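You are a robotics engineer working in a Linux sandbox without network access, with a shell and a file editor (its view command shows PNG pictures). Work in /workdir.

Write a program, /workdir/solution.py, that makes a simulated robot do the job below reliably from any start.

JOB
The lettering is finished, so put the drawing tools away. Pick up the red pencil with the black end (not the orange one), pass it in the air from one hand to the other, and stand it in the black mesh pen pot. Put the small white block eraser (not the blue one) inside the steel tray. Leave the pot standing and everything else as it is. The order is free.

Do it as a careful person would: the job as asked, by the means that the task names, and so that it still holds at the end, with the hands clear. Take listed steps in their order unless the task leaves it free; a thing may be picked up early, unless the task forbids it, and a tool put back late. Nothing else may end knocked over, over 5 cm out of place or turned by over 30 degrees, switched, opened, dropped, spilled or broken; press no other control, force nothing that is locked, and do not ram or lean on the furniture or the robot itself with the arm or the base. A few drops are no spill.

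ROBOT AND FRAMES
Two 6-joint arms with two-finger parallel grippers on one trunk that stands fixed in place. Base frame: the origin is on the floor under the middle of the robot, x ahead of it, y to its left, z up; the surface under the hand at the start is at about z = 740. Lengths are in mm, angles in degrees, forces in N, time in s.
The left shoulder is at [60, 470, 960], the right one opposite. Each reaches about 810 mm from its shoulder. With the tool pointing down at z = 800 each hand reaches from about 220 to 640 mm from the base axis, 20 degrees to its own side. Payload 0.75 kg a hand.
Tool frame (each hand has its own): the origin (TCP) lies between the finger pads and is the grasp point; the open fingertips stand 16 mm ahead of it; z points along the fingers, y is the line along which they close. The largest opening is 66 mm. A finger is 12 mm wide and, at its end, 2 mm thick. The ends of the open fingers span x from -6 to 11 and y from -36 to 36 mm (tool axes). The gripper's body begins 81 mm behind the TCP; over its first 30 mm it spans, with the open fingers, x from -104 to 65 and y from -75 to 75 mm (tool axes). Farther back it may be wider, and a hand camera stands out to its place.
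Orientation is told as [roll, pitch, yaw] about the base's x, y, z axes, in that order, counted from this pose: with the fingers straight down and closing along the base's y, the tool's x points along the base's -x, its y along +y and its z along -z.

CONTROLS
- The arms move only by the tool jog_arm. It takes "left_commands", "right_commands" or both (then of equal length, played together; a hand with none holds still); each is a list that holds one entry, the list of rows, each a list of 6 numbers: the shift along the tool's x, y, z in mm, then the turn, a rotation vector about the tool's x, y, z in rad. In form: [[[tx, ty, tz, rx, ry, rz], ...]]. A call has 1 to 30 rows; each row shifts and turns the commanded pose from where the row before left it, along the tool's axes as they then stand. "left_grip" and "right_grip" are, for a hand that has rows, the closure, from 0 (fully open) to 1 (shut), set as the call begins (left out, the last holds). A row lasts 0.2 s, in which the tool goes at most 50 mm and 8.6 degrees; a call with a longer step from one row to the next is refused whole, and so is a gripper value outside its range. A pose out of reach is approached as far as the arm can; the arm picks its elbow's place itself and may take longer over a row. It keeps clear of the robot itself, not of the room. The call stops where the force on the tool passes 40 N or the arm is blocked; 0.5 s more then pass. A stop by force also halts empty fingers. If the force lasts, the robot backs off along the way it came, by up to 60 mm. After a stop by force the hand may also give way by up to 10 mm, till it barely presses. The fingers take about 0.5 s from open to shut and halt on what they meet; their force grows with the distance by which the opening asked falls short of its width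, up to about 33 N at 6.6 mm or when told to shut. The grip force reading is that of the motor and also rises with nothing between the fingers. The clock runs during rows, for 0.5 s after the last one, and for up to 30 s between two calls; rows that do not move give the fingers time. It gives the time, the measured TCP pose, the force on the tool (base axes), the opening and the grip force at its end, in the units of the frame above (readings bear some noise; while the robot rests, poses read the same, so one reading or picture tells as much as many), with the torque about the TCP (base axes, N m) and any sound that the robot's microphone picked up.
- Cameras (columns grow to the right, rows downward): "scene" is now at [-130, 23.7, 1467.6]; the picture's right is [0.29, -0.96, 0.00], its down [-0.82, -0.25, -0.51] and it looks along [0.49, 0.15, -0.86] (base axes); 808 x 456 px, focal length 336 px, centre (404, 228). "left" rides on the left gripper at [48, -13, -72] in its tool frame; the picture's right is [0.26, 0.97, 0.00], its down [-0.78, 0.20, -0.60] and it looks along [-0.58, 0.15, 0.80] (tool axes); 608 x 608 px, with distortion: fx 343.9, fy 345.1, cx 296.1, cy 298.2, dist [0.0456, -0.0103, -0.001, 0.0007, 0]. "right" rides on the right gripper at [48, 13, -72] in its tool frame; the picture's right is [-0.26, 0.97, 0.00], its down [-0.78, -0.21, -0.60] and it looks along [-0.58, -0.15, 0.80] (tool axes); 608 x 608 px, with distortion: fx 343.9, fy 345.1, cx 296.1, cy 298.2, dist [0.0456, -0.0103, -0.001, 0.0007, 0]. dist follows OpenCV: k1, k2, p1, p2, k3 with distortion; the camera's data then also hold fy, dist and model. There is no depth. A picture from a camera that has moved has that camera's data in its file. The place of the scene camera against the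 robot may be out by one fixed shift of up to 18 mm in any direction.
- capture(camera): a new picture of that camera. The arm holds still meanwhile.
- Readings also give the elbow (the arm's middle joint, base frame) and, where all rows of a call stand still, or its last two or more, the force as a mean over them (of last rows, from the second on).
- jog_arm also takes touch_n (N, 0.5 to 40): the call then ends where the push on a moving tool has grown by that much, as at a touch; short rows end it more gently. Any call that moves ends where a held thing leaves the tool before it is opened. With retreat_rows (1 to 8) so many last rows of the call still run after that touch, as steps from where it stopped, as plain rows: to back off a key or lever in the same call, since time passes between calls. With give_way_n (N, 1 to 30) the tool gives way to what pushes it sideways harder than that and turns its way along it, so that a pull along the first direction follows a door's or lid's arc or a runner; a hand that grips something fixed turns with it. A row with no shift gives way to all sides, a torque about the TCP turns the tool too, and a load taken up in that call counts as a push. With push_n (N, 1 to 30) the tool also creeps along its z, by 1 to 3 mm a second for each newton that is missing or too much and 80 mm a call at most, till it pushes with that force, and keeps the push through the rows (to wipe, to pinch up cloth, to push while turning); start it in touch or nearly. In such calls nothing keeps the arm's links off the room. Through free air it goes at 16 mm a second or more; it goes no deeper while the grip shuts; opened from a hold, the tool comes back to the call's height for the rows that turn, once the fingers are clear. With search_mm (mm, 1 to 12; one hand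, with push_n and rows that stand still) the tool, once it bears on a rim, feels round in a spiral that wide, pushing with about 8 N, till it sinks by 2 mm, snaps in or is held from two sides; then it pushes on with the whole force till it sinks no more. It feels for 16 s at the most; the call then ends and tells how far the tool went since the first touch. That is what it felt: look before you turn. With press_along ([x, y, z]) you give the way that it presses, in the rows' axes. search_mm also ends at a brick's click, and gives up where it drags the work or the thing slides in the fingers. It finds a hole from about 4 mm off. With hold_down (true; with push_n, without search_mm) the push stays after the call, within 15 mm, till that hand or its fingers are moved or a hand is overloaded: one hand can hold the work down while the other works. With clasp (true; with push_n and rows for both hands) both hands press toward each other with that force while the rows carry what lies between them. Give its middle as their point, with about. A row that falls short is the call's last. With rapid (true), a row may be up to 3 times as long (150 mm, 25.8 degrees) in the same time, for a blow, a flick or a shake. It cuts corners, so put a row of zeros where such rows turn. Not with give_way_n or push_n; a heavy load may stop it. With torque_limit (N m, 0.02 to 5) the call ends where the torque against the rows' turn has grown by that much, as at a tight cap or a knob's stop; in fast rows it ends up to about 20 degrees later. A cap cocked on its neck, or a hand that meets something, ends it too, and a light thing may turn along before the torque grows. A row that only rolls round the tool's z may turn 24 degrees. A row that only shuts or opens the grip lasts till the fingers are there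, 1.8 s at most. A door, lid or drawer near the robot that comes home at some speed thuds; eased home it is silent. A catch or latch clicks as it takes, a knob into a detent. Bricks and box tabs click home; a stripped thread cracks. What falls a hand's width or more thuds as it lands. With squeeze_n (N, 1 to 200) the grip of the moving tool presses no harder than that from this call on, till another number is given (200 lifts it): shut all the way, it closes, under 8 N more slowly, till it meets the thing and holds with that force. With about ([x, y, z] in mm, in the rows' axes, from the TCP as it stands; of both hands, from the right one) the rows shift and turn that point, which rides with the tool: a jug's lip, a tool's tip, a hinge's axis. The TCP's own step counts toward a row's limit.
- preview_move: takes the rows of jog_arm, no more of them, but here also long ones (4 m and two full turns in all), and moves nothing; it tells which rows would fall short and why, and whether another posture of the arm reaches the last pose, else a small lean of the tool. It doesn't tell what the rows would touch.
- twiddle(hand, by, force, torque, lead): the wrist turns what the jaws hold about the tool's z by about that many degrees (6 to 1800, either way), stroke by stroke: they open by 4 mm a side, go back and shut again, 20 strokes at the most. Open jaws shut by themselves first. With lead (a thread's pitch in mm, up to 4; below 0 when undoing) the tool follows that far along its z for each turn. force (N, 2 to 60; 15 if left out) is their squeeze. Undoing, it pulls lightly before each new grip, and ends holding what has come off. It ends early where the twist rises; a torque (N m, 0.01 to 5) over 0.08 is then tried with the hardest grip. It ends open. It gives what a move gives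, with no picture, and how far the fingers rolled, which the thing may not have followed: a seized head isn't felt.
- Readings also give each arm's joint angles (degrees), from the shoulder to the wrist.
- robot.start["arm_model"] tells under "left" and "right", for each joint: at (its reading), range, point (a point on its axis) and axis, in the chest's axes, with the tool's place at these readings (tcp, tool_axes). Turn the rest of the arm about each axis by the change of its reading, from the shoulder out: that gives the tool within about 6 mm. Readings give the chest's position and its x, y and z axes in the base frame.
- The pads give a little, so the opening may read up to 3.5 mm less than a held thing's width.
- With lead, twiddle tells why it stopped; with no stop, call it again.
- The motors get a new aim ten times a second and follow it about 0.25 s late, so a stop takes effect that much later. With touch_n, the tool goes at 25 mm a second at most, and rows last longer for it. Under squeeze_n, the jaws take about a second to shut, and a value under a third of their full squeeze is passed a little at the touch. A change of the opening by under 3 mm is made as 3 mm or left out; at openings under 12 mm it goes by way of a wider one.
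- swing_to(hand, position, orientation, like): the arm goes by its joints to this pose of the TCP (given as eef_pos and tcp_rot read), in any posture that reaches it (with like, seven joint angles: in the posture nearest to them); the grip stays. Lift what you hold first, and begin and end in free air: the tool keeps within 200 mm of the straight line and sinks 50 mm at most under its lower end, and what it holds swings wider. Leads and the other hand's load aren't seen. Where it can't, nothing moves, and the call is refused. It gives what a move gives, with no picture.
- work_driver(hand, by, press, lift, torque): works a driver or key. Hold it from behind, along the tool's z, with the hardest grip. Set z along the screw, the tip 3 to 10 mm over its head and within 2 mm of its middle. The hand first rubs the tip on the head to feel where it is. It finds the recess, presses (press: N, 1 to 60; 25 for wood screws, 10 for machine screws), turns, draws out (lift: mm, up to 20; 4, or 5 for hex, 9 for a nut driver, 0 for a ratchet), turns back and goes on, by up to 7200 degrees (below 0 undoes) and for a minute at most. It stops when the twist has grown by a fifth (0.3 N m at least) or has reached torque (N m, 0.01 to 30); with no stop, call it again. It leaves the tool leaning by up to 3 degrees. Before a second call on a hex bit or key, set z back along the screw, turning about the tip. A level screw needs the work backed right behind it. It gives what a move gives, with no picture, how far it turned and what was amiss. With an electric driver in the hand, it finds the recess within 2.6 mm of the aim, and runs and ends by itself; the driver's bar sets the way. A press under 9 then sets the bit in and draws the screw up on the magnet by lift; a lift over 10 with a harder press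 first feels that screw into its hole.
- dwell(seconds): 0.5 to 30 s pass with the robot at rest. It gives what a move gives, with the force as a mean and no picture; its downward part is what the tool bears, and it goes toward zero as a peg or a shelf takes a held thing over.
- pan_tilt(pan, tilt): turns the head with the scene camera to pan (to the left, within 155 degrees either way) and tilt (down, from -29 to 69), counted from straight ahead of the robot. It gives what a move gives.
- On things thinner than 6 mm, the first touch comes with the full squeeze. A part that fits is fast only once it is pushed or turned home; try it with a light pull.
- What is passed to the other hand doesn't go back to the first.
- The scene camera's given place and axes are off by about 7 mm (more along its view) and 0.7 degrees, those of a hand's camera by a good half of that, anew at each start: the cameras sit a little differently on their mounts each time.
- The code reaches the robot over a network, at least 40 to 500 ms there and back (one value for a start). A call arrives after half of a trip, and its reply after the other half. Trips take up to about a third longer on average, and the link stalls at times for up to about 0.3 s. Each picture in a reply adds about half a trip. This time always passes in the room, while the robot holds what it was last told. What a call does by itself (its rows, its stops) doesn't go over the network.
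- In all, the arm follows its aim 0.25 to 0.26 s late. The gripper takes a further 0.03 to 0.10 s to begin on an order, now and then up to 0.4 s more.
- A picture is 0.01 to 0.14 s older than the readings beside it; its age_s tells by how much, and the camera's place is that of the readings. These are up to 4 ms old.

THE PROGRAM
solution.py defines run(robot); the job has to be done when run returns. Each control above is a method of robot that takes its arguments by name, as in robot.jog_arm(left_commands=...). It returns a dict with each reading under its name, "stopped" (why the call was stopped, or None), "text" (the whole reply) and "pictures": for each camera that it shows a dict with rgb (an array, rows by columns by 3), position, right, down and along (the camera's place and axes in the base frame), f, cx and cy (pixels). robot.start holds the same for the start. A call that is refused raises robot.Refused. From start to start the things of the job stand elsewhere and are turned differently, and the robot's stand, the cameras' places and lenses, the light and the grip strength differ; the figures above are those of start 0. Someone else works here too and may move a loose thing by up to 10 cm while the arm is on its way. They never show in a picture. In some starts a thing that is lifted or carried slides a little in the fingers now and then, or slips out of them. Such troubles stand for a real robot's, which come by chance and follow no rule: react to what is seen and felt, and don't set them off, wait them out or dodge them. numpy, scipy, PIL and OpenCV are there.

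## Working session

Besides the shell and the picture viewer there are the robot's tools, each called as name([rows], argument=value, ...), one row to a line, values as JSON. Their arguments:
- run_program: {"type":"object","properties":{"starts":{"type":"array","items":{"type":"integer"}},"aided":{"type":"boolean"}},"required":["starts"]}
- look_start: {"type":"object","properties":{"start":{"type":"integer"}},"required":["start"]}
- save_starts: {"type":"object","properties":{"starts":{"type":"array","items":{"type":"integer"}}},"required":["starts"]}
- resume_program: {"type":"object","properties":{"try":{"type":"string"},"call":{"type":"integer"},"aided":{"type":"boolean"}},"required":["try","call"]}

Start 0 reads:
time: 0.0
left_eef_pos: [368.1, 198.8, 1030.2]
left_tcp_rot: [0.4, 0.5, 0.0]
left_contact_force: [-0.6, 0.3, -0.8]
left_torque: [-0.05, -0.06, 0.0]
left_finger_gap: 65.9
left_grip_force: 0.0
left_joint angles: [41.3, 10.5, 0.0, 82.2, 0.0, 88.0, 41.2]
left_elbow: [144.8, 394.8, 1243.9]
right_eef_pos: [332.1, -123.8, 1003.5]
right_tcp_rot: [-0.6, 0.4, 0.1]
right_contact_force: [0.6, -0.6, -0.5]
right_torque: [0.01, -0.01, 0.01]
right_finger_gap: 65.9
right_grip_force: 0.1
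right_joint angles: [51.9, 16.8, 0.0, 78.3, 0.0, 85.6, 51.8]
right_elbow: [149.1, -357.2, 1229.9]
chest position: [0.1, -0.0, 959.9]
chest axes: [[1.0, 0.0002, 0.0], [-0.0002, 1.0, 0.0], [0.0, 0.0, 1.0]]
head pan, tilt: [17.1, 59.5]
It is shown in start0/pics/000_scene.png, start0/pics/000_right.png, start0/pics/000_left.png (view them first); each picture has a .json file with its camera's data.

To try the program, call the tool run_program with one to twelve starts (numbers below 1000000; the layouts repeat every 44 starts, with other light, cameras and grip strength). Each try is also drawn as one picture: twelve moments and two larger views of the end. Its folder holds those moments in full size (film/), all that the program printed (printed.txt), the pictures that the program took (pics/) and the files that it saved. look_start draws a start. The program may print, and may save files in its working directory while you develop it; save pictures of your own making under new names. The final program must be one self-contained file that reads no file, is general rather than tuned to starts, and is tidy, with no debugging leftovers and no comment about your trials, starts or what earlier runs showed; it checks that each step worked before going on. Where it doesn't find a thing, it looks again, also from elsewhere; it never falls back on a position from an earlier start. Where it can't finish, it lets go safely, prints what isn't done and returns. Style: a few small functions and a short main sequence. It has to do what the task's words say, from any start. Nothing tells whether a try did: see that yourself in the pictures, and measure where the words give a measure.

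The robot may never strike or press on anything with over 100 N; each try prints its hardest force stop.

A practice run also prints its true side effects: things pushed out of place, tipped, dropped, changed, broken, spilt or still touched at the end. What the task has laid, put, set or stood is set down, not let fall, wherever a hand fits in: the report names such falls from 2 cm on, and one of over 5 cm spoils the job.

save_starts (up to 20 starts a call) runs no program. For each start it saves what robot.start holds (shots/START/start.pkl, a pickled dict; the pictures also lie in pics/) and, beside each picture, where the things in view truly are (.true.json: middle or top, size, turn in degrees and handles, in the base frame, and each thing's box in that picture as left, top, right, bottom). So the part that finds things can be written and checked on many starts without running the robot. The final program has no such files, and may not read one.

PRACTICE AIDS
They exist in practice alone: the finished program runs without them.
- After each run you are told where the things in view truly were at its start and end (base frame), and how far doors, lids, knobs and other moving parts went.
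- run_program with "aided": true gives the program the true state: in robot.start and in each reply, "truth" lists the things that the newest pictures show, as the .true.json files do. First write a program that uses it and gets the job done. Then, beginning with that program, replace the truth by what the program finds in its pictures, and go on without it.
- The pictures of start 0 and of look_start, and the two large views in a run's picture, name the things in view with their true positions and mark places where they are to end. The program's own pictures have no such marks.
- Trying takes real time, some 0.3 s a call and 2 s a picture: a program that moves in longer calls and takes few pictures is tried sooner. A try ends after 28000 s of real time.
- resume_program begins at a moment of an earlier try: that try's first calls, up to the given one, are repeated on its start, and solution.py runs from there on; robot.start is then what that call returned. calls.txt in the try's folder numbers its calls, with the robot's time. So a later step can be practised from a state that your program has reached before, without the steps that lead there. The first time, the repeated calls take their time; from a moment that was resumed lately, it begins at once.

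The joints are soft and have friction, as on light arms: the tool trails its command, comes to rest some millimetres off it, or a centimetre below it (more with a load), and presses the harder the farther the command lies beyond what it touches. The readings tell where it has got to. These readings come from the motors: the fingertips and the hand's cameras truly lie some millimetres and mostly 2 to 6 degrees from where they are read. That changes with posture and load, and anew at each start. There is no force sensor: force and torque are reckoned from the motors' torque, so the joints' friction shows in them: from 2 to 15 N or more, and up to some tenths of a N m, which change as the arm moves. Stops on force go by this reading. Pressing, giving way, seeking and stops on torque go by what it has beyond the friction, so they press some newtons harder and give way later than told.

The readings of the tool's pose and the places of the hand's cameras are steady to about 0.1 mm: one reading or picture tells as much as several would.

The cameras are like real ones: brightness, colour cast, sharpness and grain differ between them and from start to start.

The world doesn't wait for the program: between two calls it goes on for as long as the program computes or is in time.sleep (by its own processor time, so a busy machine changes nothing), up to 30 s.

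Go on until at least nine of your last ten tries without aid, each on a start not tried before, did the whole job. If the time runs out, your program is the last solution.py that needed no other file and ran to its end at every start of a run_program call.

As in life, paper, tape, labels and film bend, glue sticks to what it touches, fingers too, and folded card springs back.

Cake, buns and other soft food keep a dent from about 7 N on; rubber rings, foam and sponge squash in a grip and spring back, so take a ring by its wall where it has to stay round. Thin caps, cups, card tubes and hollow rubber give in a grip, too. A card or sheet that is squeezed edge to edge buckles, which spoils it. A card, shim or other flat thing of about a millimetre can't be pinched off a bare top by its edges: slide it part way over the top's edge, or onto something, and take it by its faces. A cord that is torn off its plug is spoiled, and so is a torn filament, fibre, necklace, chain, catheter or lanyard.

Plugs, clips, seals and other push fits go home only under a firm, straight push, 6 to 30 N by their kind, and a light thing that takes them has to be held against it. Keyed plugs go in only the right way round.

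```bash
cd /workdir; ls -laR . | head -50; cat start0/pics/*.json; nproc; free -g; python3 -c "import cv2, numpy, scipy; print(cv2.__version__, numpy.__version__, scipy.__version__)"; pip list 2>/dev/null
```

```text
.:
total 16
drwxr-xr-x  4 agent agent 4096 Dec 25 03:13 .
drwxr-xr-x 22 root  root  4096 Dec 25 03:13 ..
drwxr-xr-x  2 agent agent 4096 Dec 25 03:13 pics
drwxr-xr-x  3 agent agent 4096 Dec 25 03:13 start0

./pics:
total 8
drwxr-xr-x 2 agent agent 4096 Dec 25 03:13 .
drwxr-xr-x 4 agent agent 4096 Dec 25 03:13 ..

./start0:
total 12
drwxr-xr-x 3 agent agent 4096 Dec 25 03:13 .
drwxr-xr-x 4 agent agent 4096 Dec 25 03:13 ..
drwxr-xr-x 2 agent agent 4096 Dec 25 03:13 pics

./start0/pics:
total 1524
drwxr-xr-x 2 agent agent   4096 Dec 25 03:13 .
drwxr-xr-x 3 agent agent   4096 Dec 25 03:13 ..
-rw-r--r-- 1 agent agent    272 Jan  1  1970 000_left.json
-rw-r--r-- 1 agent agent 403454 Jan  1  1970 000_left.png
-rw-r--r-- 1 agent agent    275 Jan  1  1970 000_right.json
-rw-r--r-- 1 agent agent 529014 Jan  1  1970 000_right.png
-rw-r--r-- 1 agent agent    196 Jan  1  1970 000_scene.json
-rw-r--r-- 1 agent agent 600865 Jan  1  1970 000_scene.png
{"position": [320.8, 184.8, 1103.1], "right": [-0.2546, 0.967, 0.0093], "down": [0.7811, 0.1999, 0.5915], "along": [0.5702, 0.1578, -0.8062], "f": 343.9, "cx": 296.1, "cy": 298.2, "fy": 345.1, "dist": [0.0456, -0.0103, -0.001, 0.0007, 0], "model": "radial", "age_s": 0.04}{"position": [282.9, -110.4, 1075.8], "right": [0.2559, 0.9667, -0.012], "down": [0.7798, -0.199, 0.5937], "along": [0.5715, -0.1612, -0.8046], "f": 343.9, "cx": 296.1, "cy": 298.2, "fy": 345.1, "dist": [0.0456, -0.0103, -0.001, 0.0007, 0], "model": "radial", "age_s": 0.038}{"position": [-130.0, 23.7, 1467.6], "right": [0.2944, -0.9557, 0.0], "down": [-0.8233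, -0.2536, -0.5078], "along": [0.4853, 0.1495, -0.8615], "f": 335.7, "cx": 404.0, "cy": 228.0, "age_s": 0.023}2
               total        used        free      shared  buff/cache   available
Mem:               3           0           3           0           0           3
Swap:              0           0           0
4.12.0 2.3.5 1.16.1
```

View /workdir/start0/pics/000_scene.png

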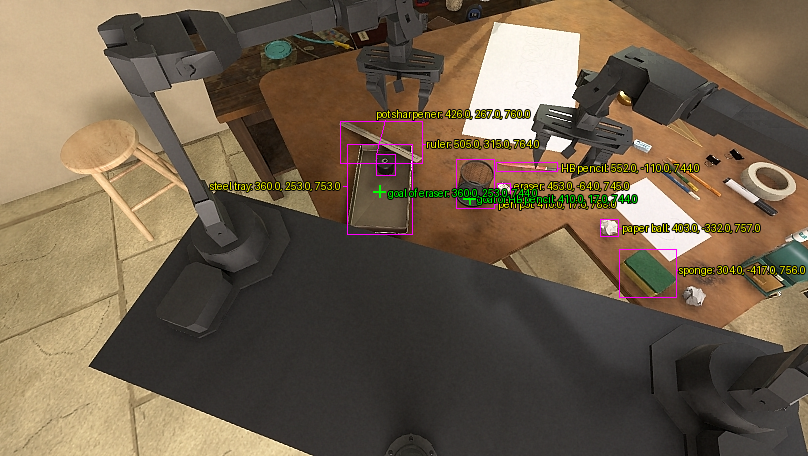

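View /workdir/start0/pics/000_right.png

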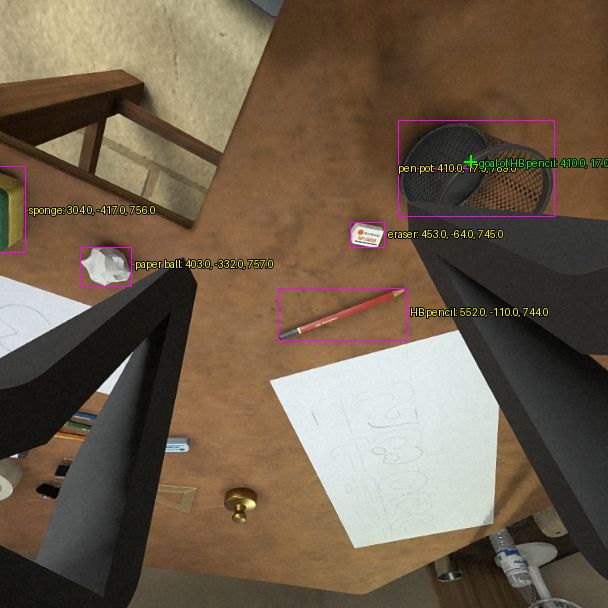

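View /workdir/start0/pics/000_left.png

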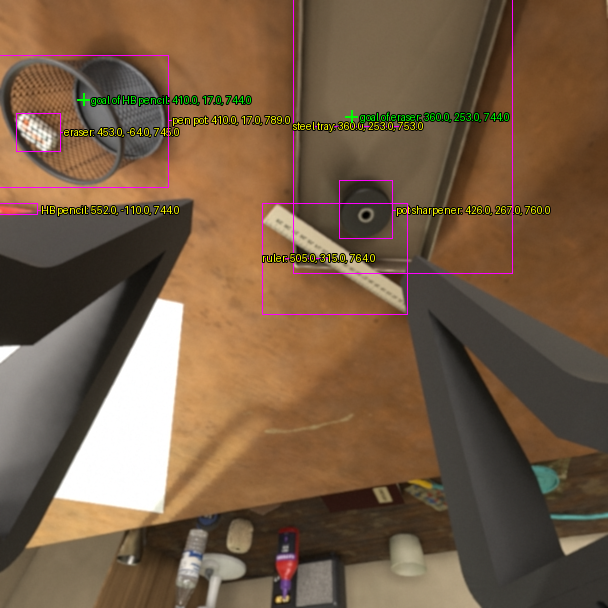

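save_starts(starts=[0,1,2,3,4,5,6,7,8,9,10,11,12,13,14,15,16,17,18,19])

```text
shots/0: start.pkl, pics/000_scene.true.json, pics/000_right.true.json, pics/000_left.true.json
shots/1: start.pkl, pics/000_scene.true.json, pics/000_right.true.json, pics/000_left.true.json
shots/2: start.pkl, pics/000_scene.true.json, pics/000_right.true.json, pics/000_left.true.json
shots/3: start.pkl, pics/000_scene.true.json, pics/000_right.true.json, pics/000_left.true.json
shots/4: start.pkl, pics/000_scene.true.json, pics/000_right.true.json, pics/000_left.true.json
shots/5: start.pkl, pics/000_scene.true.json, pics/000_right.true.json, pics/000_left.true.json
shots/6: start.pkl, pics/000_scene.true.json, pics/000_right.true.json, pics/000_left.true.json
shots/7: start.pkl, pics/000_scene.true.json, pics/000_right.true.json, pics/000_left.true.json
shots/8: start.pkl, pics/000_scene.true.json, pics/000_right.true.json, pics/000_left.true.json
shots/9: start.pkl, pics/000_scene.true.json, pics/000_right.true.json, pics/000_left.true.json
shots/10: start.pkl, pics/000_scene.true.json, pics/000_right.true.json, pics/000_left.true.json
shots/11: start.pkl, pics/000_scene.true.json, pics/000_right.true.json, pics/000_left.true.json
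shots/12: start.pkl, pics/000_scene.true.json, pics/000_right.true.json, pics/000_left.true.json
shots/13: start.pkl, pics/000_scene.true.json, pics/000_right.true.json, pics/000_left.true.json
shots/14: start.pkl, pics/000_scene.true.json, pics/000_right.true.json, pics/000_left.true.json
shots/15: start.pkl, pics/000_scene.true.json, pics/000_right.true.json, pics/000_left.true.json
shots/16: start.pkl, pics/000_scene.true.json, pics/000_right.true.json, pics/000_left.true.json
shots/17: start.pkl, pics/000_scene.true.json, pics/000_right.true.json, pics/000_left.true.json
shots/18: start.pkl, pics/000_scene.true.json, pics/000_right.true.json, pics/000_left.true.json
shots/19: start.pkl, pics/000_scene.true.json, pics/000_right.true.json, pics/000_left.true.json
```

```bash
cd /workdir; ls -la shots/0 shots/0/pics; cat shots/0/pics/000_scene.true.json; echo; python3 -c "
import pickle, numpy as np
s=pickle.load(open('shots/0/start.pkl','rb'))
for k,v in s.items():
    if k=='pictures':
        for c,p in v.items():
            print(c,{a:(b if a!='rgb' else b.shape) for a,b in p.items()})
    else: print(k,':',v)
"
```

```text
shots/0:
total 3264
drwxr-xr-x  3 agent agent    4096 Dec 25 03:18 .
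drwxr-xr-x 22 agent agent    4096 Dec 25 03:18 ..
drwxr-xr-x  2 agent agent    4096 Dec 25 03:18 pics
-rw-r--r--  1 agent agent 3328235 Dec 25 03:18 start.pkl

shots/0/pics:
total 1576
drwxr-xr-x 2 agent agent   4096 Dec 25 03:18 .
drwxr-xr-x 3 agent agent   4096 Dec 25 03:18 ..
-rw-r--r-- 1 agent agent    272 Jan  1  1970 000_left.json
-rw-r--r-- 1 agent agent 415474 Jan  1  1970 000_left.png
-rw-r--r-- 1 agent agent   1573 Jan  1  1970 000_left.true.json
-rw-r--r-- 1 agent agent    275 Jan  1  1970 000_right.json
-rw-r--r-- 1 agent agent 558148 Jan  1  1970 000_right.png
-rw-r--r-- 1 agent agent   1547 Jan  1  1970 000_right.true.json
-rw-r--r-- 1 agent agent    196 Jan  1  1970 000_scene.json
-rw-r--r-- 1 agent agent 598503 Jan  1  1970 000_scene.png
-rw-r--r-- 1 agent agent   1636 Jan  1  1970 000_scene.true.json
{"time_s": 0.0, "things": [{"name": "HB pencil", "centre": [552.0, -110.0, 744.0], "size": [172.0, 8.0, 7.0], "yaw": -81.0, "tilt": 0, "foot_top_z": [740.0, 747.0], "box": [496, 162, 557, 171]}, {"name": "pen pot", "top": [410.0, 17.0, 744.0], "size": [55.0, 55.0], "yaw": -149.0}, {"name": "eraser", "centre": [453.0, -64.0, 745.0], "size": [32.0, 20.0, 11.0], "yaw": 61.0, "tilt": 0, "foot_top_z": [740.0, 751.0], "box": [497, 183, 510, 194]}, {"name": "steel tray", "top": [360.0, 253.0, 744.0], "size": [259.0, 134.0], "yaw": -166.0}, {"name": "pen pot", "centre": [410.0, 17.0, 789.0], "size": [80.0, 80.0, 98.0], "yaw": -149.0, "tilt": 0, "foot_top_z": [740.0, 838.0], "box": [456, 159, 494, 208]}, {"name": "pot sharpener", "centre": [426.0, 267.0, 760.0], "size": [52.0, 52.0, 32.0], "yaw": -135.0, "tilt": 0, "foot_top_z": [744.0, 776.0], "box": [376, 154, 395, 175]}, {"name": "steel tray", "centre": [360.0, 253.0, 753.0], "size": [275.0, 150.0, 27.0], "yaw": -166.0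, "tilt": 0, "foot_top_z": [740.0, 767.0], "box": [347, 144, 412, 234]}, {"name": "ruler", "centre": [505.0, 315.0, 764.0], "size": [305.0, 26.0, 2.0], "yaw": -112.0, "tilt": 13, "foot_top_z": [740.0, 788.0], "box": [340, 121, 422, 163]}, {"name": "paper ball", "centre": [403.0, -332.0, 757.0], "corners": [[422.0, -332.0, 755.0], [415.0, -311.0, 761.0], [382.0, -332.0, 757.0], [395.0, -350.0, 755.0]], "top_z": 775.0, "box": [600, 219, 618, 236]}, {"name": "sponge", "centre": [304.0, -417.0, 756.0], "corners": [[297.0, -471.0, 743.0], [356.0, -403.0, 743.0], [311.0, -364.0, 743.0], [252.0, -431.0, 757.0]], "top_z": 772.0, "box": [619, 249, 676, 297]}]}
stopped : None
text : time: 0.0
left_eef_pos: [368.1, 198.8, 1030.2]
left_tcp_rot: [0.4, 0.5, 0.0]
left_contact_force: [-0.6, 0.3, -0.8]
left_torque: [-0.05, -0.06, 0.0]
left_finger_gap: 65.9
left_grip_force: 0.0
left_joint angles: [41.3, 10.5, 0.0, 82.2, 0.0, 88.0, 41.2]
left_elbow: [144.8, 394.8, 1243.9]
right_eef_pos: [332.1, -123.8, 1003.5]
right_tcp_rot: [-0.6, 0.4, 0.1]
right_contact_force: [0.6, -0.6, -0.5]
right_torque: [0.01, -0.01, 0.01]
right_finger_gap: 65.9
right_grip_force: 0.1
right_joint angles: [51.9, 16.8, 0.0, 78.3, 0.0, 85.6, 51.8]
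right_elbow: [149.1, -357.2, 1229.9]
chest position: [0.1, -0.0, 959.9]
chest axes: [[1.0, 0.0002, 0.0], [-0.0002, 1.0, 0.0], [0.0, 0.0, 1.0]]
head pan, tilt: [17.1, 59.5]
time : 0.0
left_eef_pos : [368.1, 198.8, 1030.2]
left_tcp_rot : [0.4, 0.5, 0.0]
left_contact_force : [-0.6, 0.3, -0.8]
left_torque : [-0.05, -0.06, 0.0]
left_finger_gap : 65.9
left_grip_force : 0.0
left_joint angles : [41.3, 10.5, 0.0, 82.2, 0.0, 88.0, 41.2]
left_elbow : [144.8, 394.8, 1243.9]
right_eef_pos : [332.1, -123.8, 1003.5]
right_tcp_rot : [-0.6, 0.4, 0.1]
right_contact_force : [0.6, -0.6, -0.5]
right_torque : [0.01, -0.01, 0.01]
right_finger_gap : 65.9
right_grip_force : 0.1
right_joint angles : [51.9, 16.8, 0.0, 78.3, 0.0, 85.6, 51.8]
right_elbow : [149.1, -357.2, 1229.9]
chest position : [0.1, -0.0, 959.9]
chest axes : [[1.0, 0.0002, 0.0], [-0.0002, 1.0, 0.0], [0.0, 0.0, 1.0]]
head pan, tilt : [17.1, 59.5]
scene {'position': array([-130. ,   23.7, 1467.6]), 'right': array([ 0.2944, -0.9557,  0.    ]), 'down': array([-0.8233, -0.2536, -0.5078]), 'along': array([ 0.4853,  0.1495, -0.8615]), 'f': 335.7, 'cx': 404.0, 'cy': 228.0, 'age_s': 0.023, 'rgb': (456, 808, 3)}
right {'position': array([ 282.9, -110.4, 1075.8]), 'right': array([ 0.2559,  0.9667, -0.012 ]), 'down': array([ 0.7798, -0.199 ,  0.5937]), 'along': array([ 0.5715, -0.1612, -0.8046]), 'f': 343.9, 'cx': 296.1, 'cy': 298.2, 'fy': 345.1, 'dist': array([ 0.0456, -0.0103, -0.001 ,  0.0007,  0.    ]), 'model': 'radial', 'age_s': 0.038, 'rgb': (608, 608, 3)}
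left {'position': array([ 320.8,  184.8, 1103.1]), 'right': array([-0.2546,  0.967 ,  0.0093]), 'down': array([0.7811, 0.1999, 0.5915]), 'along': array([ 0.5702,  0.1578, -0.8062]), 'f': 343.9, 'cx': 296.1, 'cy': 298.2, 'fy': 345.1, 'dist': array([ 0.0456, -0.0103, -0.001 ,  0.0007,  0.    ]), 'model': 'radial', 'age_s': 0.04, 'rgb': (608, 608, 3)}
arm_model : {'left': {'at': [41.33, 10.52, 0.0, 82.2, 0.04, 88.0, 41.23], 'range': [[-175.0, 175.0], [-104.0, 70.0], [0.0, 0.0], [2.0, 178.0], [-175.0, 175.0], [-105.0, 126.0], [-175.0, 175.0]], 'point': [[60.0, 470.0, -48.0], [60.0, 470.0, 0.0], [60.0, 470.0, 0.0], [145.1, 395.2, 284.1], [295.1, 263.2, 274.6], [370.1, 197.3, 269.8], [369.1, 198.1, 165.1]], 'axis': [[0.0, 0.0, -1.0], [0.6604, 0.7509, 0.0], [0.0, 0.0, 0.0], [0.6604, 0.7509, 0.0], [-0.7501, 0.6597, 0.0475], [0.6604, 0.7509, -0.0007], [0.0099, -0.0078, 0.9999]], 'slides': [False, False, False, False, False, False, False], 'tcp': [368.2, 198.8, 70.1], 'tool_axes': [[-1.0, 0.0009, 0.0091], [0.0009, 1.0, 0.0078], [-0.0091, 0.0078, -0.9999]]}, 'right': {'at': [51.86, 16.85, 0.0, 78.27, 0.01, 85.64, 51.77], 'range': [[-175.0, 175.0], [-104.0, 70.0], [0.0, 0.0], [2.0, 178.0], [-175.0, 175.0], [-105.0, 126.0], [-175.0, 175.0]], 'point': [[60.0, -470.0, -48.1], [60.0, -470.0, 0.0], [60.0, -470.0, 0.0], [148.9, -356.8, 269.9], [271.9, -200.1, 252.0], [333.4, -121.8, 243.1], [332.6, -122.8, 138.4]], 'axis': [[0.0, 0.0, 1.0], [-0.7865, 0.6175, 0.0], [0.0, 0.0, 0.0], [-0.7865, 0.6175, 0.0], [0.6151, 0.7834, -0.0892], [-0.7865, 0.6176, 0.0001], [-0.0083, -0.0103, -0.9999]], 'slides': [False, False, False, False, False, False, False], 'tcp': [331.8, -123.8, 43.4], 'tool_axes': [[-1.0, -0.0008, 0.0075], [-0.0008, 0.9999, -0.0103], [-0.0075, -0.0103, -0.9999]]}}
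```

save_starts(starts=[20,21,22,23,24,25,26,27,28,29,30,31])

```text
shots/20: start.pkl, pics/000_scene.true.json, pics/000_right.true.json, pics/000_left.true.json
shots/21: start.pkl, pics/000_scene.true.json, pics/000_right.true.json, pics/000_left.true.json
shots/22: start.pkl, pics/000_scene.true.json, pics/000_right.true.json, pics/000_left.true.json
shots/23: start.pkl, pics/000_scene.true.json, pics/000_right.true.json, pics/000_left.true.json
shots/24: start.pkl, pics/000_scene.true.json, pics/000_right.true.json, pics/000_left.true.json
shots/25: start.pkl, pics/000_scene.true.json, pics/000_right.true.json, pics/000_left.true.json
shots/26: start.pkl, pics/000_scene.true.json, pics/000_right.true.json, pics/000_left.true.json
shots/27: start.pkl, pics/000_scene.true.json, pics/000_right.true.json, pics/000_left.true.json
shots/28: start.pkl, pics/000_scene.true.json, pics/000_right.true.json, pics/000_left.true.json
shots/29: start.pkl, pics/000_scene.true.json, pics/000_right.true.json, pics/000_left.true.json
shots/30: start.pkl, pics/000_scene.true.json, pics/000_right.true.json, pics/000_left.true.json
shots/31: start.pkl, pics/000_scene.true.json, pics/000_right.true.json, pics/000_left.true.json
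```

```bash
cd /workdir; mkdir -p dev view; cat > dev/sheet.py <<'E'
import pickle, numpy as np, cv2, sys, json
def sheet(ids,cam,out,cols=2,scale=1):
    ims=[]
    for i in ids:
        s=pickle.load(open(f'shots/{i}/start.pkl','rb'))
        im=s['pictures'][cam]['rgb'][:,:,::-1].copy()
        if scale!=1: im=cv2.resize(im,None,fx=scale,fy=scale,interpolation=cv2.INTER_AREA)
        cv2.putText(im,str(i),(5,25),0,0.9,(0,255,255),2)
        ims.append(im)
    while len(ims)%cols: ims.append(ims[0]*0)
    cv2.imwrite(out,np.vstack([np.hstack(ims[k:k+cols]) for k in range(0,len(ims),cols)]))
if __name__=='__main__':
    sheet(range(0,6),'scene','view/s0.png')
    sheet(range(6,12),'scene','view/s1.png')
    sheet(range(12,18),'scene','view/s2.png')
E
python3 dev/sheet.py
python3 - <<'E'
import json,pickle
for i in range(20):
    s=pickle.load(open(f'/workdir/shots/{i}/start.pkl','rb'))
    T={}
    for c in ['scene','left','right']:
        for t in json.load(open(f'/workdir/shots/{i}/pics/000_{c}.true.json'))['things']:
            if 'centre' in t: T[t['name']]=t
    print(i,s['left_eef_pos'],s['right_eef_pos'],s['head pan, tilt'])
    for n,t in T.items():
        print('    ',n,t['centre'],t.get('size'),t.get('yaw'),t.get('tilt'),t.get('foot_top_z'))
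E
```

```text
0 [368.1, 198.8, 1030.2] [332.1, -123.8, 1003.5] [17.1, 59.5]
     HB pencil [552.0, -110.0, 744.0] [172.0, 8.0, 7.0] -81.0 0 [740.0, 747.0]
     eraser [453.0, -64.0, 745.0] [32.0, 20.0, 11.0] 61.0 0 [740.0, 751.0]
     pen pot [410.0, 17.0, 789.0] [80.0, 80.0, 98.0] -149.0 0 [740.0, 838.0]
     pot sharpener [426.0, 267.0, 760.0] [52.0, 52.0, 32.0] -135.0 0 [744.0, 776.0]
     steel tray [360.0, 253.0, 753.0] [275.0, 150.0, 27.0] -166.0 0 [740.0, 767.0]
     ruler [505.0, 315.0, 764.0] [305.0, 26.0, 2.0] -112.0 13 [740.0, 788.0]
     paper ball [403.0, -332.0, 757.0] None None None None
     sponge [304.0, -417.0, 756.0] None None None None
1 [329.2, 130.2, 1058.2] [359.8, -212.7, 1065.3] [2.7, 52.8]
     HB pencil [619.0, -277.0, 744.0] [172.0, 8.0, 7.0] -34.0 0 [740.0, 747.0]
     eraser [604.0, -64.0, 745.0] [32.0, 20.0, 11.0] -32.0 0 [740.0, 751.0]
     pen pot [460.0, -147.0, 789.0] [80.0, 80.0, 98.0] 167.0 0 [740.0, 838.0]
     steel tray [395.0, 218.0, 753.0] [275.0, 150.0, 27.0] -166.0 0 [740.0, 767.0]
     pot sharpener [462.0, 231.0, 760.0] [52.0, 52.0, 32.0] -135.0 0 [744.0, 776.0]
     paper ball [438.0, -367.0, 757.0] None None None None
     sponge [339.0, -453.0, 756.0] None None None None
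     ruler [540.0, 280.0, 764.0] [305.0, 26.0, 2.0] -112.0 13 [740.0, 788.0]
2 [337.3, 107.7, 1014.3] [401.3, -241.8, 991.8] [-8.1, 56.7]
     HB pencil [503.0, -291.0, 744.0] [172.0, 8.0, 7.0] 140.0 0 [740.0, 747.0]
     eraser [544.0, -115.0, 745.0] [32.0, 20.0, 11.0] -25.0 0 [740.0, 751.0]
     pen pot [470.0, -166.0, 789.0] [80.0, 80.0, 98.0] 135.0 0 [740.0, 838.0]
     paper ball [312.0, -551.0, 755.0] None None None None
     steel tray [395.0, 218.0, 753.0] [275.0, 150.0, 27.0] -166.0 0 [740.0, 767.0]
     pot sharpener [462.0, 231.0, 760.0] [52.0, 52.0, 32.0] -135.0 0 [744.0, 776.0]
     sponge [339.0, -453.0, 756.0] None None None None
     ruler [540.0, 280.0, 764.0] [305.0, 26.0, 2.0] -112.0 13 [740.0, 788.0]
     practice sheet [523.0, -494.0, 740.0] None None None None
3 [286.8, 45.8, 1054.6] [349.3, -229.7, 1008.8] [15.9, 58.0]
     HB pencil [494.0, -260.0, 744.0] [172.0, 8.0, 7.0] -130.0 0 [740.0, 747.0]
     eraser [460.0, -157.0, 745.0] [32.0, 20.0, 11.0] 30.0 0 [740.0, 751.0]
     paper ball [277.0, -516.0, 755.0] None None None None
     pen pot [398.0, -80.0, 789.0] [80.0, 80.0, 98.0] 162.0 0 [740.0, 838.0]
     sponge [304.0, -417.0, 756.0] None None None None
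     steel tray [360.0, 253.0, 753.0] [275.0, 150.0, 27.0] -166.0 0 [740.0, 767.0]
     practice sheet [487.0, -459.0, 740.0] None None None None
     pot sharpener [426.0, 267.0, 760.0] [52.0, 52.0, 32.0] -135.0 0 [744.0, 776.0]
     ruler [505.0, 315.0, 764.0] [305.0, 26.0, 2.0] -112.0 13 [740.0, 788.0]
4 [374.8, 247.5, 959.8] [333.1, -120.8, 993.0] [11.4, 60.6]
     HB pencil [561.0, -96.0, 744.0] [172.0, 8.0, 7.0] -162.0 0 [740.0, 747.0]
     eraser [503.0, 95.0, 745.0] [32.0, 20.0, 11.0] -43.0 0 [740.0, 751.0]
     pot sharpener [426.0, 267.0, 760.0] [52.0, 52.0, 32.0] -135.0 0 [744.0, 776.0]
     steel tray [360.0, 253.0, 753.0] [275.0, 150.0, 27.0] -166.0 0 [740.0, 767.0]
     pen pot [361.0, -57.0, 789.0] [80.0, 80.0, 98.0] -9.0 0 [740.0, 838.0]
     ruler [505.0, 315.0, 764.0] [305.0, 26.0, 2.0] -112.0 13 [740.0, 788.0]
     paper ball [403.0, -332.0, 757.0] None None None None
     sponge [304.0, -417.0, 756.0] None None None None
     practice sheet [487.0, -459.0, 740.0] None None None None
5 [328.8, 131.7, 1030.0] [371.3, -191.1, 978.7] [21.0, 48.2]
     HB pencil [630.0, -225.0, 744.0] [172.0, 8.0, 7.0] 84.0 0 [740.0, 748.0]
     eraser [493.0, -53.0, 745.0] [32.0, 20.0, 11.0] 111.0 0 [740.0, 751.0]
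     pen pot [305.0, -51.0, 789.0] [80.0, 80.0, 98.0] -6.0 0 [740.0, 838.0]
     paper ball [277.0, -516.0, 755.0] None None None None
     steel tray [360.0, 253.0, 753.0] [275.0, 150.0, 27.0] -166.0 0 [740.0, 767.0]
     pot sharpener [426.0, 267.0, 760.0] [52.0, 52.0, 32.0] -135.0 0 [744.0, 776.0]
     sponge [304.0, -417.0, 756.0] None None None None
     ruler [505.0, 315.0, 764.0] [305.0, 26.0, 2.0] -112.0 13 [740.0, 788.0]
     practice sheet [487.0, -459.0, 740.0] None None None None
6 [381.9, 169.3, 958.7] [266.6, -114.2, 1065.2] [27.3, 51.2]
     HB pencil [578.0, -168.0, 744.0] [172.0, 8.0, 7.0] -71.0 0 [740.0, 747.0]
     eraser [495.0, -10.0, 745.0] [32.0, 20.0, 11.0] 158.0 0 [740.0, 751.0]
     pot sharpener [426.0, 267.0, 760.0] [52.0, 52.0, 32.0] -135.0 0 [744.0, 776.0]
     steel tray [360.0, 253.0, 753.0] [275.0, 150.0, 27.0] -166.0 0 [740.0, 767.0]
     ruler [505.0, 315.0, 764.0] [305.0, 26.0, 2.0] -112.0 13 [740.0, 788.0]
     pen pot [409.0, -43.0, 789.0] [80.0, 80.0, 98.0] 104.0 0 [740.0, 838.0]
     paper ball [403.0, -332.0, 757.0] None None None None
     sponge [304.0, -417.0, 756.0] None None None None
7 [322.9, 147.2, 1064.4] [385.1, -161.7, 961.9] [-1.5, 48.8]
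     HB pencil [534.0, -218.0, 744.0] [172.0, 8.0, 7.0] 160.0 0 [740.0, 747.0]
     eraser [601.0, 96.0, 745.0] [32.0, 20.0, 11.0] 168.0 0 [740.0, 751.0]
     pen pot [325.0, -5.0, 789.0] [80.0, 80.0, 98.0] 116.0 0 [740.0, 838.0]
     paper ball [312.0, -480.0, 755.0] None None None None
     sponge [339.0, -382.0, 756.0] None None None None
     steel tray [395.0, 289.0, 753.0] [275.0, 150.0, 27.0] -166.0 0 [740.0, 767.0]
     practice sheet [523.0, -423.0, 740.0] None None None None
     pot sharpener [462.0, 302.0, 760.0] [52.0, 52.0, 32.0] -135.0 0 [744.0, 776.0]
     ruler [540.0, 350.0, 764.0] [305.0, 26.0, 2.0] -112.0 13 [740.0, 788.0]
8 [363.3, 206.8, 978.7] [341.0, -93.6, 1002.5] [22.9, 62.8]
     HB pencil [589.0, -197.0, 744.0] [172.0, 8.0, 7.0] -68.0 0 [740.0, 747.0]
     eraser [565.0, 98.0, 745.0] [32.0, 20.0, 11.0] -91.0 0 [740.0, 751.0]
     pen pot [345.0, -65.0, 789.0] [80.0, 80.0, 98.0] -23.0 0 [740.0, 838.0]
     pot sharpener [426.0, 267.0, 760.0] [52.0, 52.0, 32.0] -135.0 0 [744.0, 776.0]
     steel tray [360.0, 253.0, 753.0] [275.0, 150.0, 27.0] -166.0 0 [740.0, 767.0]
     ruler [505.0, 315.0, 764.0] [305.0, 26.0, 2.0] -112.0 13 [740.0, 788.0]
     paper ball [403.0, -332.0, 757.0] None None None None
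     sponge [304.0, -417.0, 756.0] None None None None
9 [397.7, 129.0, 965.2] [369.1, -196.8, 1038.8] [5.2, 56.8]
     HB pencil [595.0, -209.0, 744.0] [172.0, 8.0, 7.0] 69.0 0 [740.0, 747.0]
     eraser [545.0, -12.0, 745.0] [32.0, 20.0, 11.0] 144.0 0 [740.0, 751.0]
     pot sharpener [426.0, 267.0, 760.0] [52.0, 52.0, 32.0] -135.0 0 [744.0, 776.0]
     steel tray [360.0, 253.0, 753.0] [275.0, 150.0, 27.0] -166.0 0 [740.0, 767.0]
     pen pot [430.0, -140.0, 789.0] [80.0, 80.0, 98.0] -167.0 0 [740.0, 838.0]
     ruler [505.0, 315.0, 764.0] [305.0, 26.0, 2.0] -112.0 13 [740.0, 788.0]
     paper ball [277.0, -516.0, 755.0] None None None None
     sponge [304.0, -417.0, 756.0] None None None None
     practice sheet [487.0, -459.0, 740.0] None None None None
10 [378.7, 176.9, 975.8] [312.3, -730.7, 1005.5] [12.0, 50.0]
     HB pencil [612.0, -245.0, 744.0] [172.0, 8.0, 7.0] -73.0 0 [740.0, 747.0]
     eraser [536.0, -44.0, 745.0] [32.0, 20.0, 11.0] 42.0 0 [740.0, 751.0]
     sharpener crank [337.0, -724.0, 801.0] None None None None
     pot sharpener [426.0, 267.0, 760.0] [52.0, 52.0, 32.0] -135.0 0 [744.0, 776.0]
     steel tray [360.0, 253.0, 753.0] [275.0, 150.0, 27.0] -166.0 0 [740.0, 767.0]
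     shavings drawer [379.0, -675.0, 763.0] None None None None
     ruler [505.0, 315.0, 764.0] [305.0, 26.0, 2.0] -112.0 13 [740.0, 788.0]
     glue stick [509.0, -771.0, 788.0] [25.0, 24.0, 97.0] -135.0 0 [740.0, 837.0]
     pen pot [322.0, -62.0, 789.0] [80.0, 80.0, 98.0] 88.0 0 [740.0, 838.0]
     paper ball [276.0, -516.0, 755.0] None None None None
     sponge [304.0, -417.0, 756.0] None None None None
     marker pen [619.0, -689.0, 749.0] [135.0, 20.0, 18.0] -130.0 0 [740.0, 758.0]
     practice sheet [487.0, -459.0, 740.0] None None None None
11 [335.2, 114.6, 977.6] [359.2, -214.1, 1066.2] [9.8, 49.8]
     HB pencil [541.0, -207.0, 744.0] [172.0, 8.0, 7.0] -28.0 0 [740.0, 747.0]
     eraser [497.0, -74.0, 745.0] [32.0, 20.0, 11.0] -180.0 0 [740.0, 751.0]
     steel tray [360.0, 253.0, 753.0] [275.0, 150.0, 27.0] -166.0 0 [740.0, 767.0]
     pen pot [277.0, -66.0, 789.0] [80.0, 80.0, 98.0] -111.0 0 [740.0, 838.0]
     pot sharpener [426.0, 267.0, 760.0] [52.0, 52.0, 32.0] -135.0 0 [744.0, 776.0]
     paper ball [276.0, -516.0, 755.0] None None None None
     ruler [505.0, 315.0, 764.0] [305.0, 26.0, 2.0] -112.0 13 [740.0, 788.0]
     sponge [304.0, -417.0, 756.0] None None None None
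     practice sheet [487.0, -459.0, 740.0] None None None None
12 [402.0, 197.0, 975.4] [317.9, -723.5, 976.0] [8.7, 50.3]
     HB pencil [562.0, -211.0, 744.0] [172.0, 8.0, 7.0] 22.0 0 [740.0, 747.0]
     eraser [561.0, -73.0, 745.0] [32.0, 20.0, 11.0] 152.0 0 [740.0, 751.0]
     sharpener crank [337.0, -724.0, 801.0] None None None None
     shavings drawer [379.0, -675.0, 763.0] None None None None
     pot sharpener [426.0, 267.0, 760.0] [52.0, 52.0, 32.0] -135.0 0 [744.0, 776.0]
     steel tray [360.0, 253.0, 753.0] [275.0, 150.0, 27.0] -166.0 0 [740.0, 767.0]
     ruler [505.0, 315.0, 764.0] [305.0, 26.0, 2.0] -112.0 13 [740.0, 788.0]
     glue stick [509.0, -771.0, 788.0] [25.0, 24.0, 97.0] -135.0 0 [740.0, 837.0]
     paper ball [276.0, -516.0, 755.0] None None None None
     pen pot [302.0, -29.0, 789.0] [80.0, 80.0, 98.0] 148.0 0 [740.0, 838.0]
     marker pen [619.0, -689.0, 749.0] [135.0, 20.0, 18.0] -130.0 0 [740.0, 758.0]
     sponge [304.0, -417.0, 756.0] None None None None
     practice sheet [487.0, -459.0, 740.0] None None None None
     masking tape [686.0, -742.0, 752.0] [112.0, 112.0, 25.0] -135.0 0 [740.0, 765.0]
13 [368.7, 198.2, 1042.7] [375.9, -183.0, 992.1] [21.5, 52.3]
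     HB pencil [617.0, -149.0, 744.0] [172.0, 8.0, 7.0] -28.0 0 [740.0, 748.0]
     eraser [537.0, -5.0, 745.0] [32.0, 20.0, 11.0] -179.0 0 [740.0, 751.0]
     pen pot [404.0, -73.0, 789.0] [80.0, 80.0, 98.0] 58.0 0 [740.0, 838.0]
     paper ball [277.0, -445.0, 755.0] None None None None
     sponge [304.0, -346.0, 756.0] None None None None
     pot sharpener [426.0, 338.0, 760.0] [52.0, 52.0, 32.0] -135.0 0 [744.0, 776.0]
     steel tray [360.0, 324.0, 753.0] [275.0, 150.0, 27.0] -166.0 0 [740.0, 767.0]
     practice sheet [487.0, -388.0, 740.0] None None None None
     ruler [505.0, 386.0, 764.0] [305.0, 26.0, 2.0] -112.0 13 [740.0, 788.0]
     2B pencil [622.0, -438.0, 744.0] [150.0, 8.0, 7.0] -131.0 0 [740.0, 747.0]
14 [332.6, 123.3, 1031.8] [326.5, -136.1, 1038.8] [16.8, 53.5]
     HB pencil [563.0, -213.0, 744.0] [172.0, 8.0, 7.0] 163.0 0 [740.0, 747.0]
     eraser [473.0, 12.0, 745.0] [32.0, 20.0, 11.0] 165.0 0 [740.0, 751.0]
     pen pot [376.0, -86.0, 789.0] [80.0, 80.0, 98.0] 100.0 0 [740.0, 838.0]
     paper ball [312.0, -480.0, 755.0] None None None None
     steel tray [395.0, 289.0, 753.0] [275.0, 150.0, 27.0] -166.0 0 [740.0, 767.0]
     pot sharpener [462.0, 302.0, 760.0] [52.0, 52.0, 32.0] -135.0 0 [744.0, 776.0]
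     sponge [339.0, -382.0, 756.0] None None None None
     ruler [540.0, 350.0, 764.0] [305.0, 26.0, 2.0] -112.0 13 [740.0, 788.0]
15 [340.0, 95.8, 998.2] [353.9, -223.3, 1049.3] [8.6, 64.6]
     HB pencil [515.0, -264.0, 744.0] [172.0, 8.0, 7.0] 138.0 0 [740.0, 747.0]
     eraser [514.0, -70.0, 745.0] [32.0, 20.0, 11.0] 149.0 0 [740.0, 751.0]
     pen pot [334.0, -69.0, 789.0] [80.0, 80.0, 98.0] 9.0 0 [740.0, 838.0]
     steel tray [360.0, 253.0, 753.0] [275.0, 150.0, 27.0] -166.0 0 [740.0, 767.0]
     pot sharpener [426.0, 267.0, 760.0] [52.0, 52.0, 32.0] -135.0 0 [744.0, 776.0]
     paper ball [277.0, -516.0, 755.0] None None None None
     sponge [304.0, -417.0, 756.0] None None None None
     ruler [505.0, 315.0, 764.0] [305.0, 26.0, 2.0] -112.0 13 [740.0, 788.0]
     practice sheet [487.0, -459.0, 740.0] None None None None
16 [338.1, 103.7, 993.4] [378.1, -178.9, 987.1] [6.2, 61.9]
     HB pencil [566.0, -226.0, 744.0] [172.0, 8.0, 7.0] -143.0 0 [740.0, 747.0]
     eraser [468.0, -130.0, 745.0] [32.0, 20.0, 11.0] 156.0 0 [740.0, 751.0]
     pen pot [383.0, -91.0, 789.0] [80.0, 80.0, 98.0] -29.0 0 [740.0, 838.0]
     paper ball [347.0, -516.0, 755.0] None None None None
     steel tray [430.0, 253.0, 753.0] [275.0, 150.0, 27.0] -166.0 0 [740.0, 767.0]
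     pot sharpener [497.0, 267.0, 760.0] [52.0, 52.0, 32.0] -135.0 0 [744.0, 776.0]
     sponge [375.0, -417.0, 756.0] None None None None
     ruler [575.0, 315.0, 764.0] [305.0, 26.0, 2.0] -112.0 13 [740.0, 788.0]
     practice sheet [558.0, -459.0, 740.0] None None None None
17 [322.6, 145.9, 1003.6] [372.4, -190.7, 1025.1] [1.4, 59.0]
     HB pencil [602.0, -225.0, 744.0] [172.0, 8.0, 7.0] 74.0 0 [740.0, 747.0]
     eraser [542.0, 86.0, 745.0] [32.0, 20.0, 11.0] -38.0 0 [740.0, 751.0]
     pen pot [449.0, -105.0, 789.0] [80.0, 80.0, 98.0] -61.0 0 [740.0, 838.0]
     paper ball [312.0, -481.0, 755.0] None None None None
     steel tray [395.0, 288.0, 753.0] [275.0, 150.0, 27.0] -166.0 0 [740.0, 767.0]
     pot sharpener [462.0, 302.0, 760.0] [52.0, 52.0, 32.0] -135.0 0 [744.0, 776.0]
     sponge [339.0, -382.0, 756.0] None None None None
     ruler [540.0, 350.0, 764.0] [305.0, 26.0, 2.0] -112.0 13 [740.0, 788.0]
     practice sheet [523.0, -424.0, 740.0] None None None None
18 [336.9, 108.5, 1020.9] [311.2, -168.5, 1066.5] [3.4, 61.9]
     HB pencil [535.0, -240.0, 744.0] [172.0, 8.0, 7.0] -124.0 0 [740.0, 747.0]
     eraser [498.0, -124.0, 745.0] [32.0, 20.0, 11.0] 69.0 0 [740.0, 751.0]
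     steel tray [395.0, 218.0, 753.0] [275.0, 150.0, 27.0] -166.0 0 [740.0, 767.0]
     pen pot [431.0, -66.0, 789.0] [80.0, 80.0, 98.0] 7.0 0 [740.0, 838.0]
     pot sharpener [462.0, 232.0, 760.0] [52.0, 52.0, 32.0] -135.0 0 [744.0, 776.0]
     ruler [540.0, 280.0, 764.0] [305.0, 26.0, 2.0] -112.0 13 [740.0, 788.0]
     paper ball [438.0, -367.0, 757.0] None None None None
     sponge [340.0, -452.0, 756.0] None None None None
19 [327.8, 135.0, 1056.0] [346.1, -694.3, 1034.9] [20.8, 56.8]
     HB pencil [623.0, -126.0, 744.0] [172.0, 8.0, 7.0] 153.0 0 [740.0, 748.0]
     eraser [610.0, 85.0, 745.0] [32.0, 20.0, 11.0] -36.0 0 [740.0, 751.0]
     sharpener crank [372.0, -688.0, 801.0] None None None None
     shavings drawer [414.0, -639.0, 763.0] None None None None
     glue stick [544.0, -735.0, 788.0] [25.0, 24.0, 97.0] -135.0 0 [740.0, 837.0]
     paper ball [312.0, -481.0, 755.0] None None None None
     steel tray [395.0, 288.0, 753.0] [275.0, 150.0, 27.0] -166.0 0 [740.0, 767.0]
     pot sharpener [462.0, 302.0, 760.0] [52.0, 52.0, 32.0] -135.0 0 [744.0, 776.0]
     pen pot [447.0, -71.0, 789.0] [80.0, 80.0, 98.0] -17.0 0 [740.0, 838.0]
     sponge [339.0, -382.0, 756.0] None None None None
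     ruler [540.0, 350.0, 764.0] [305.0, 26.0, 2.0] -112.0 13 [740.0, 788.0]
     marker pen [654.0, -654.0, 749.0] [135.0, 20.0, 18.0] -130.0 0 [740.0, 758.0]
     practice sheet [523.0, -424.0, 740.0] None None None None
```

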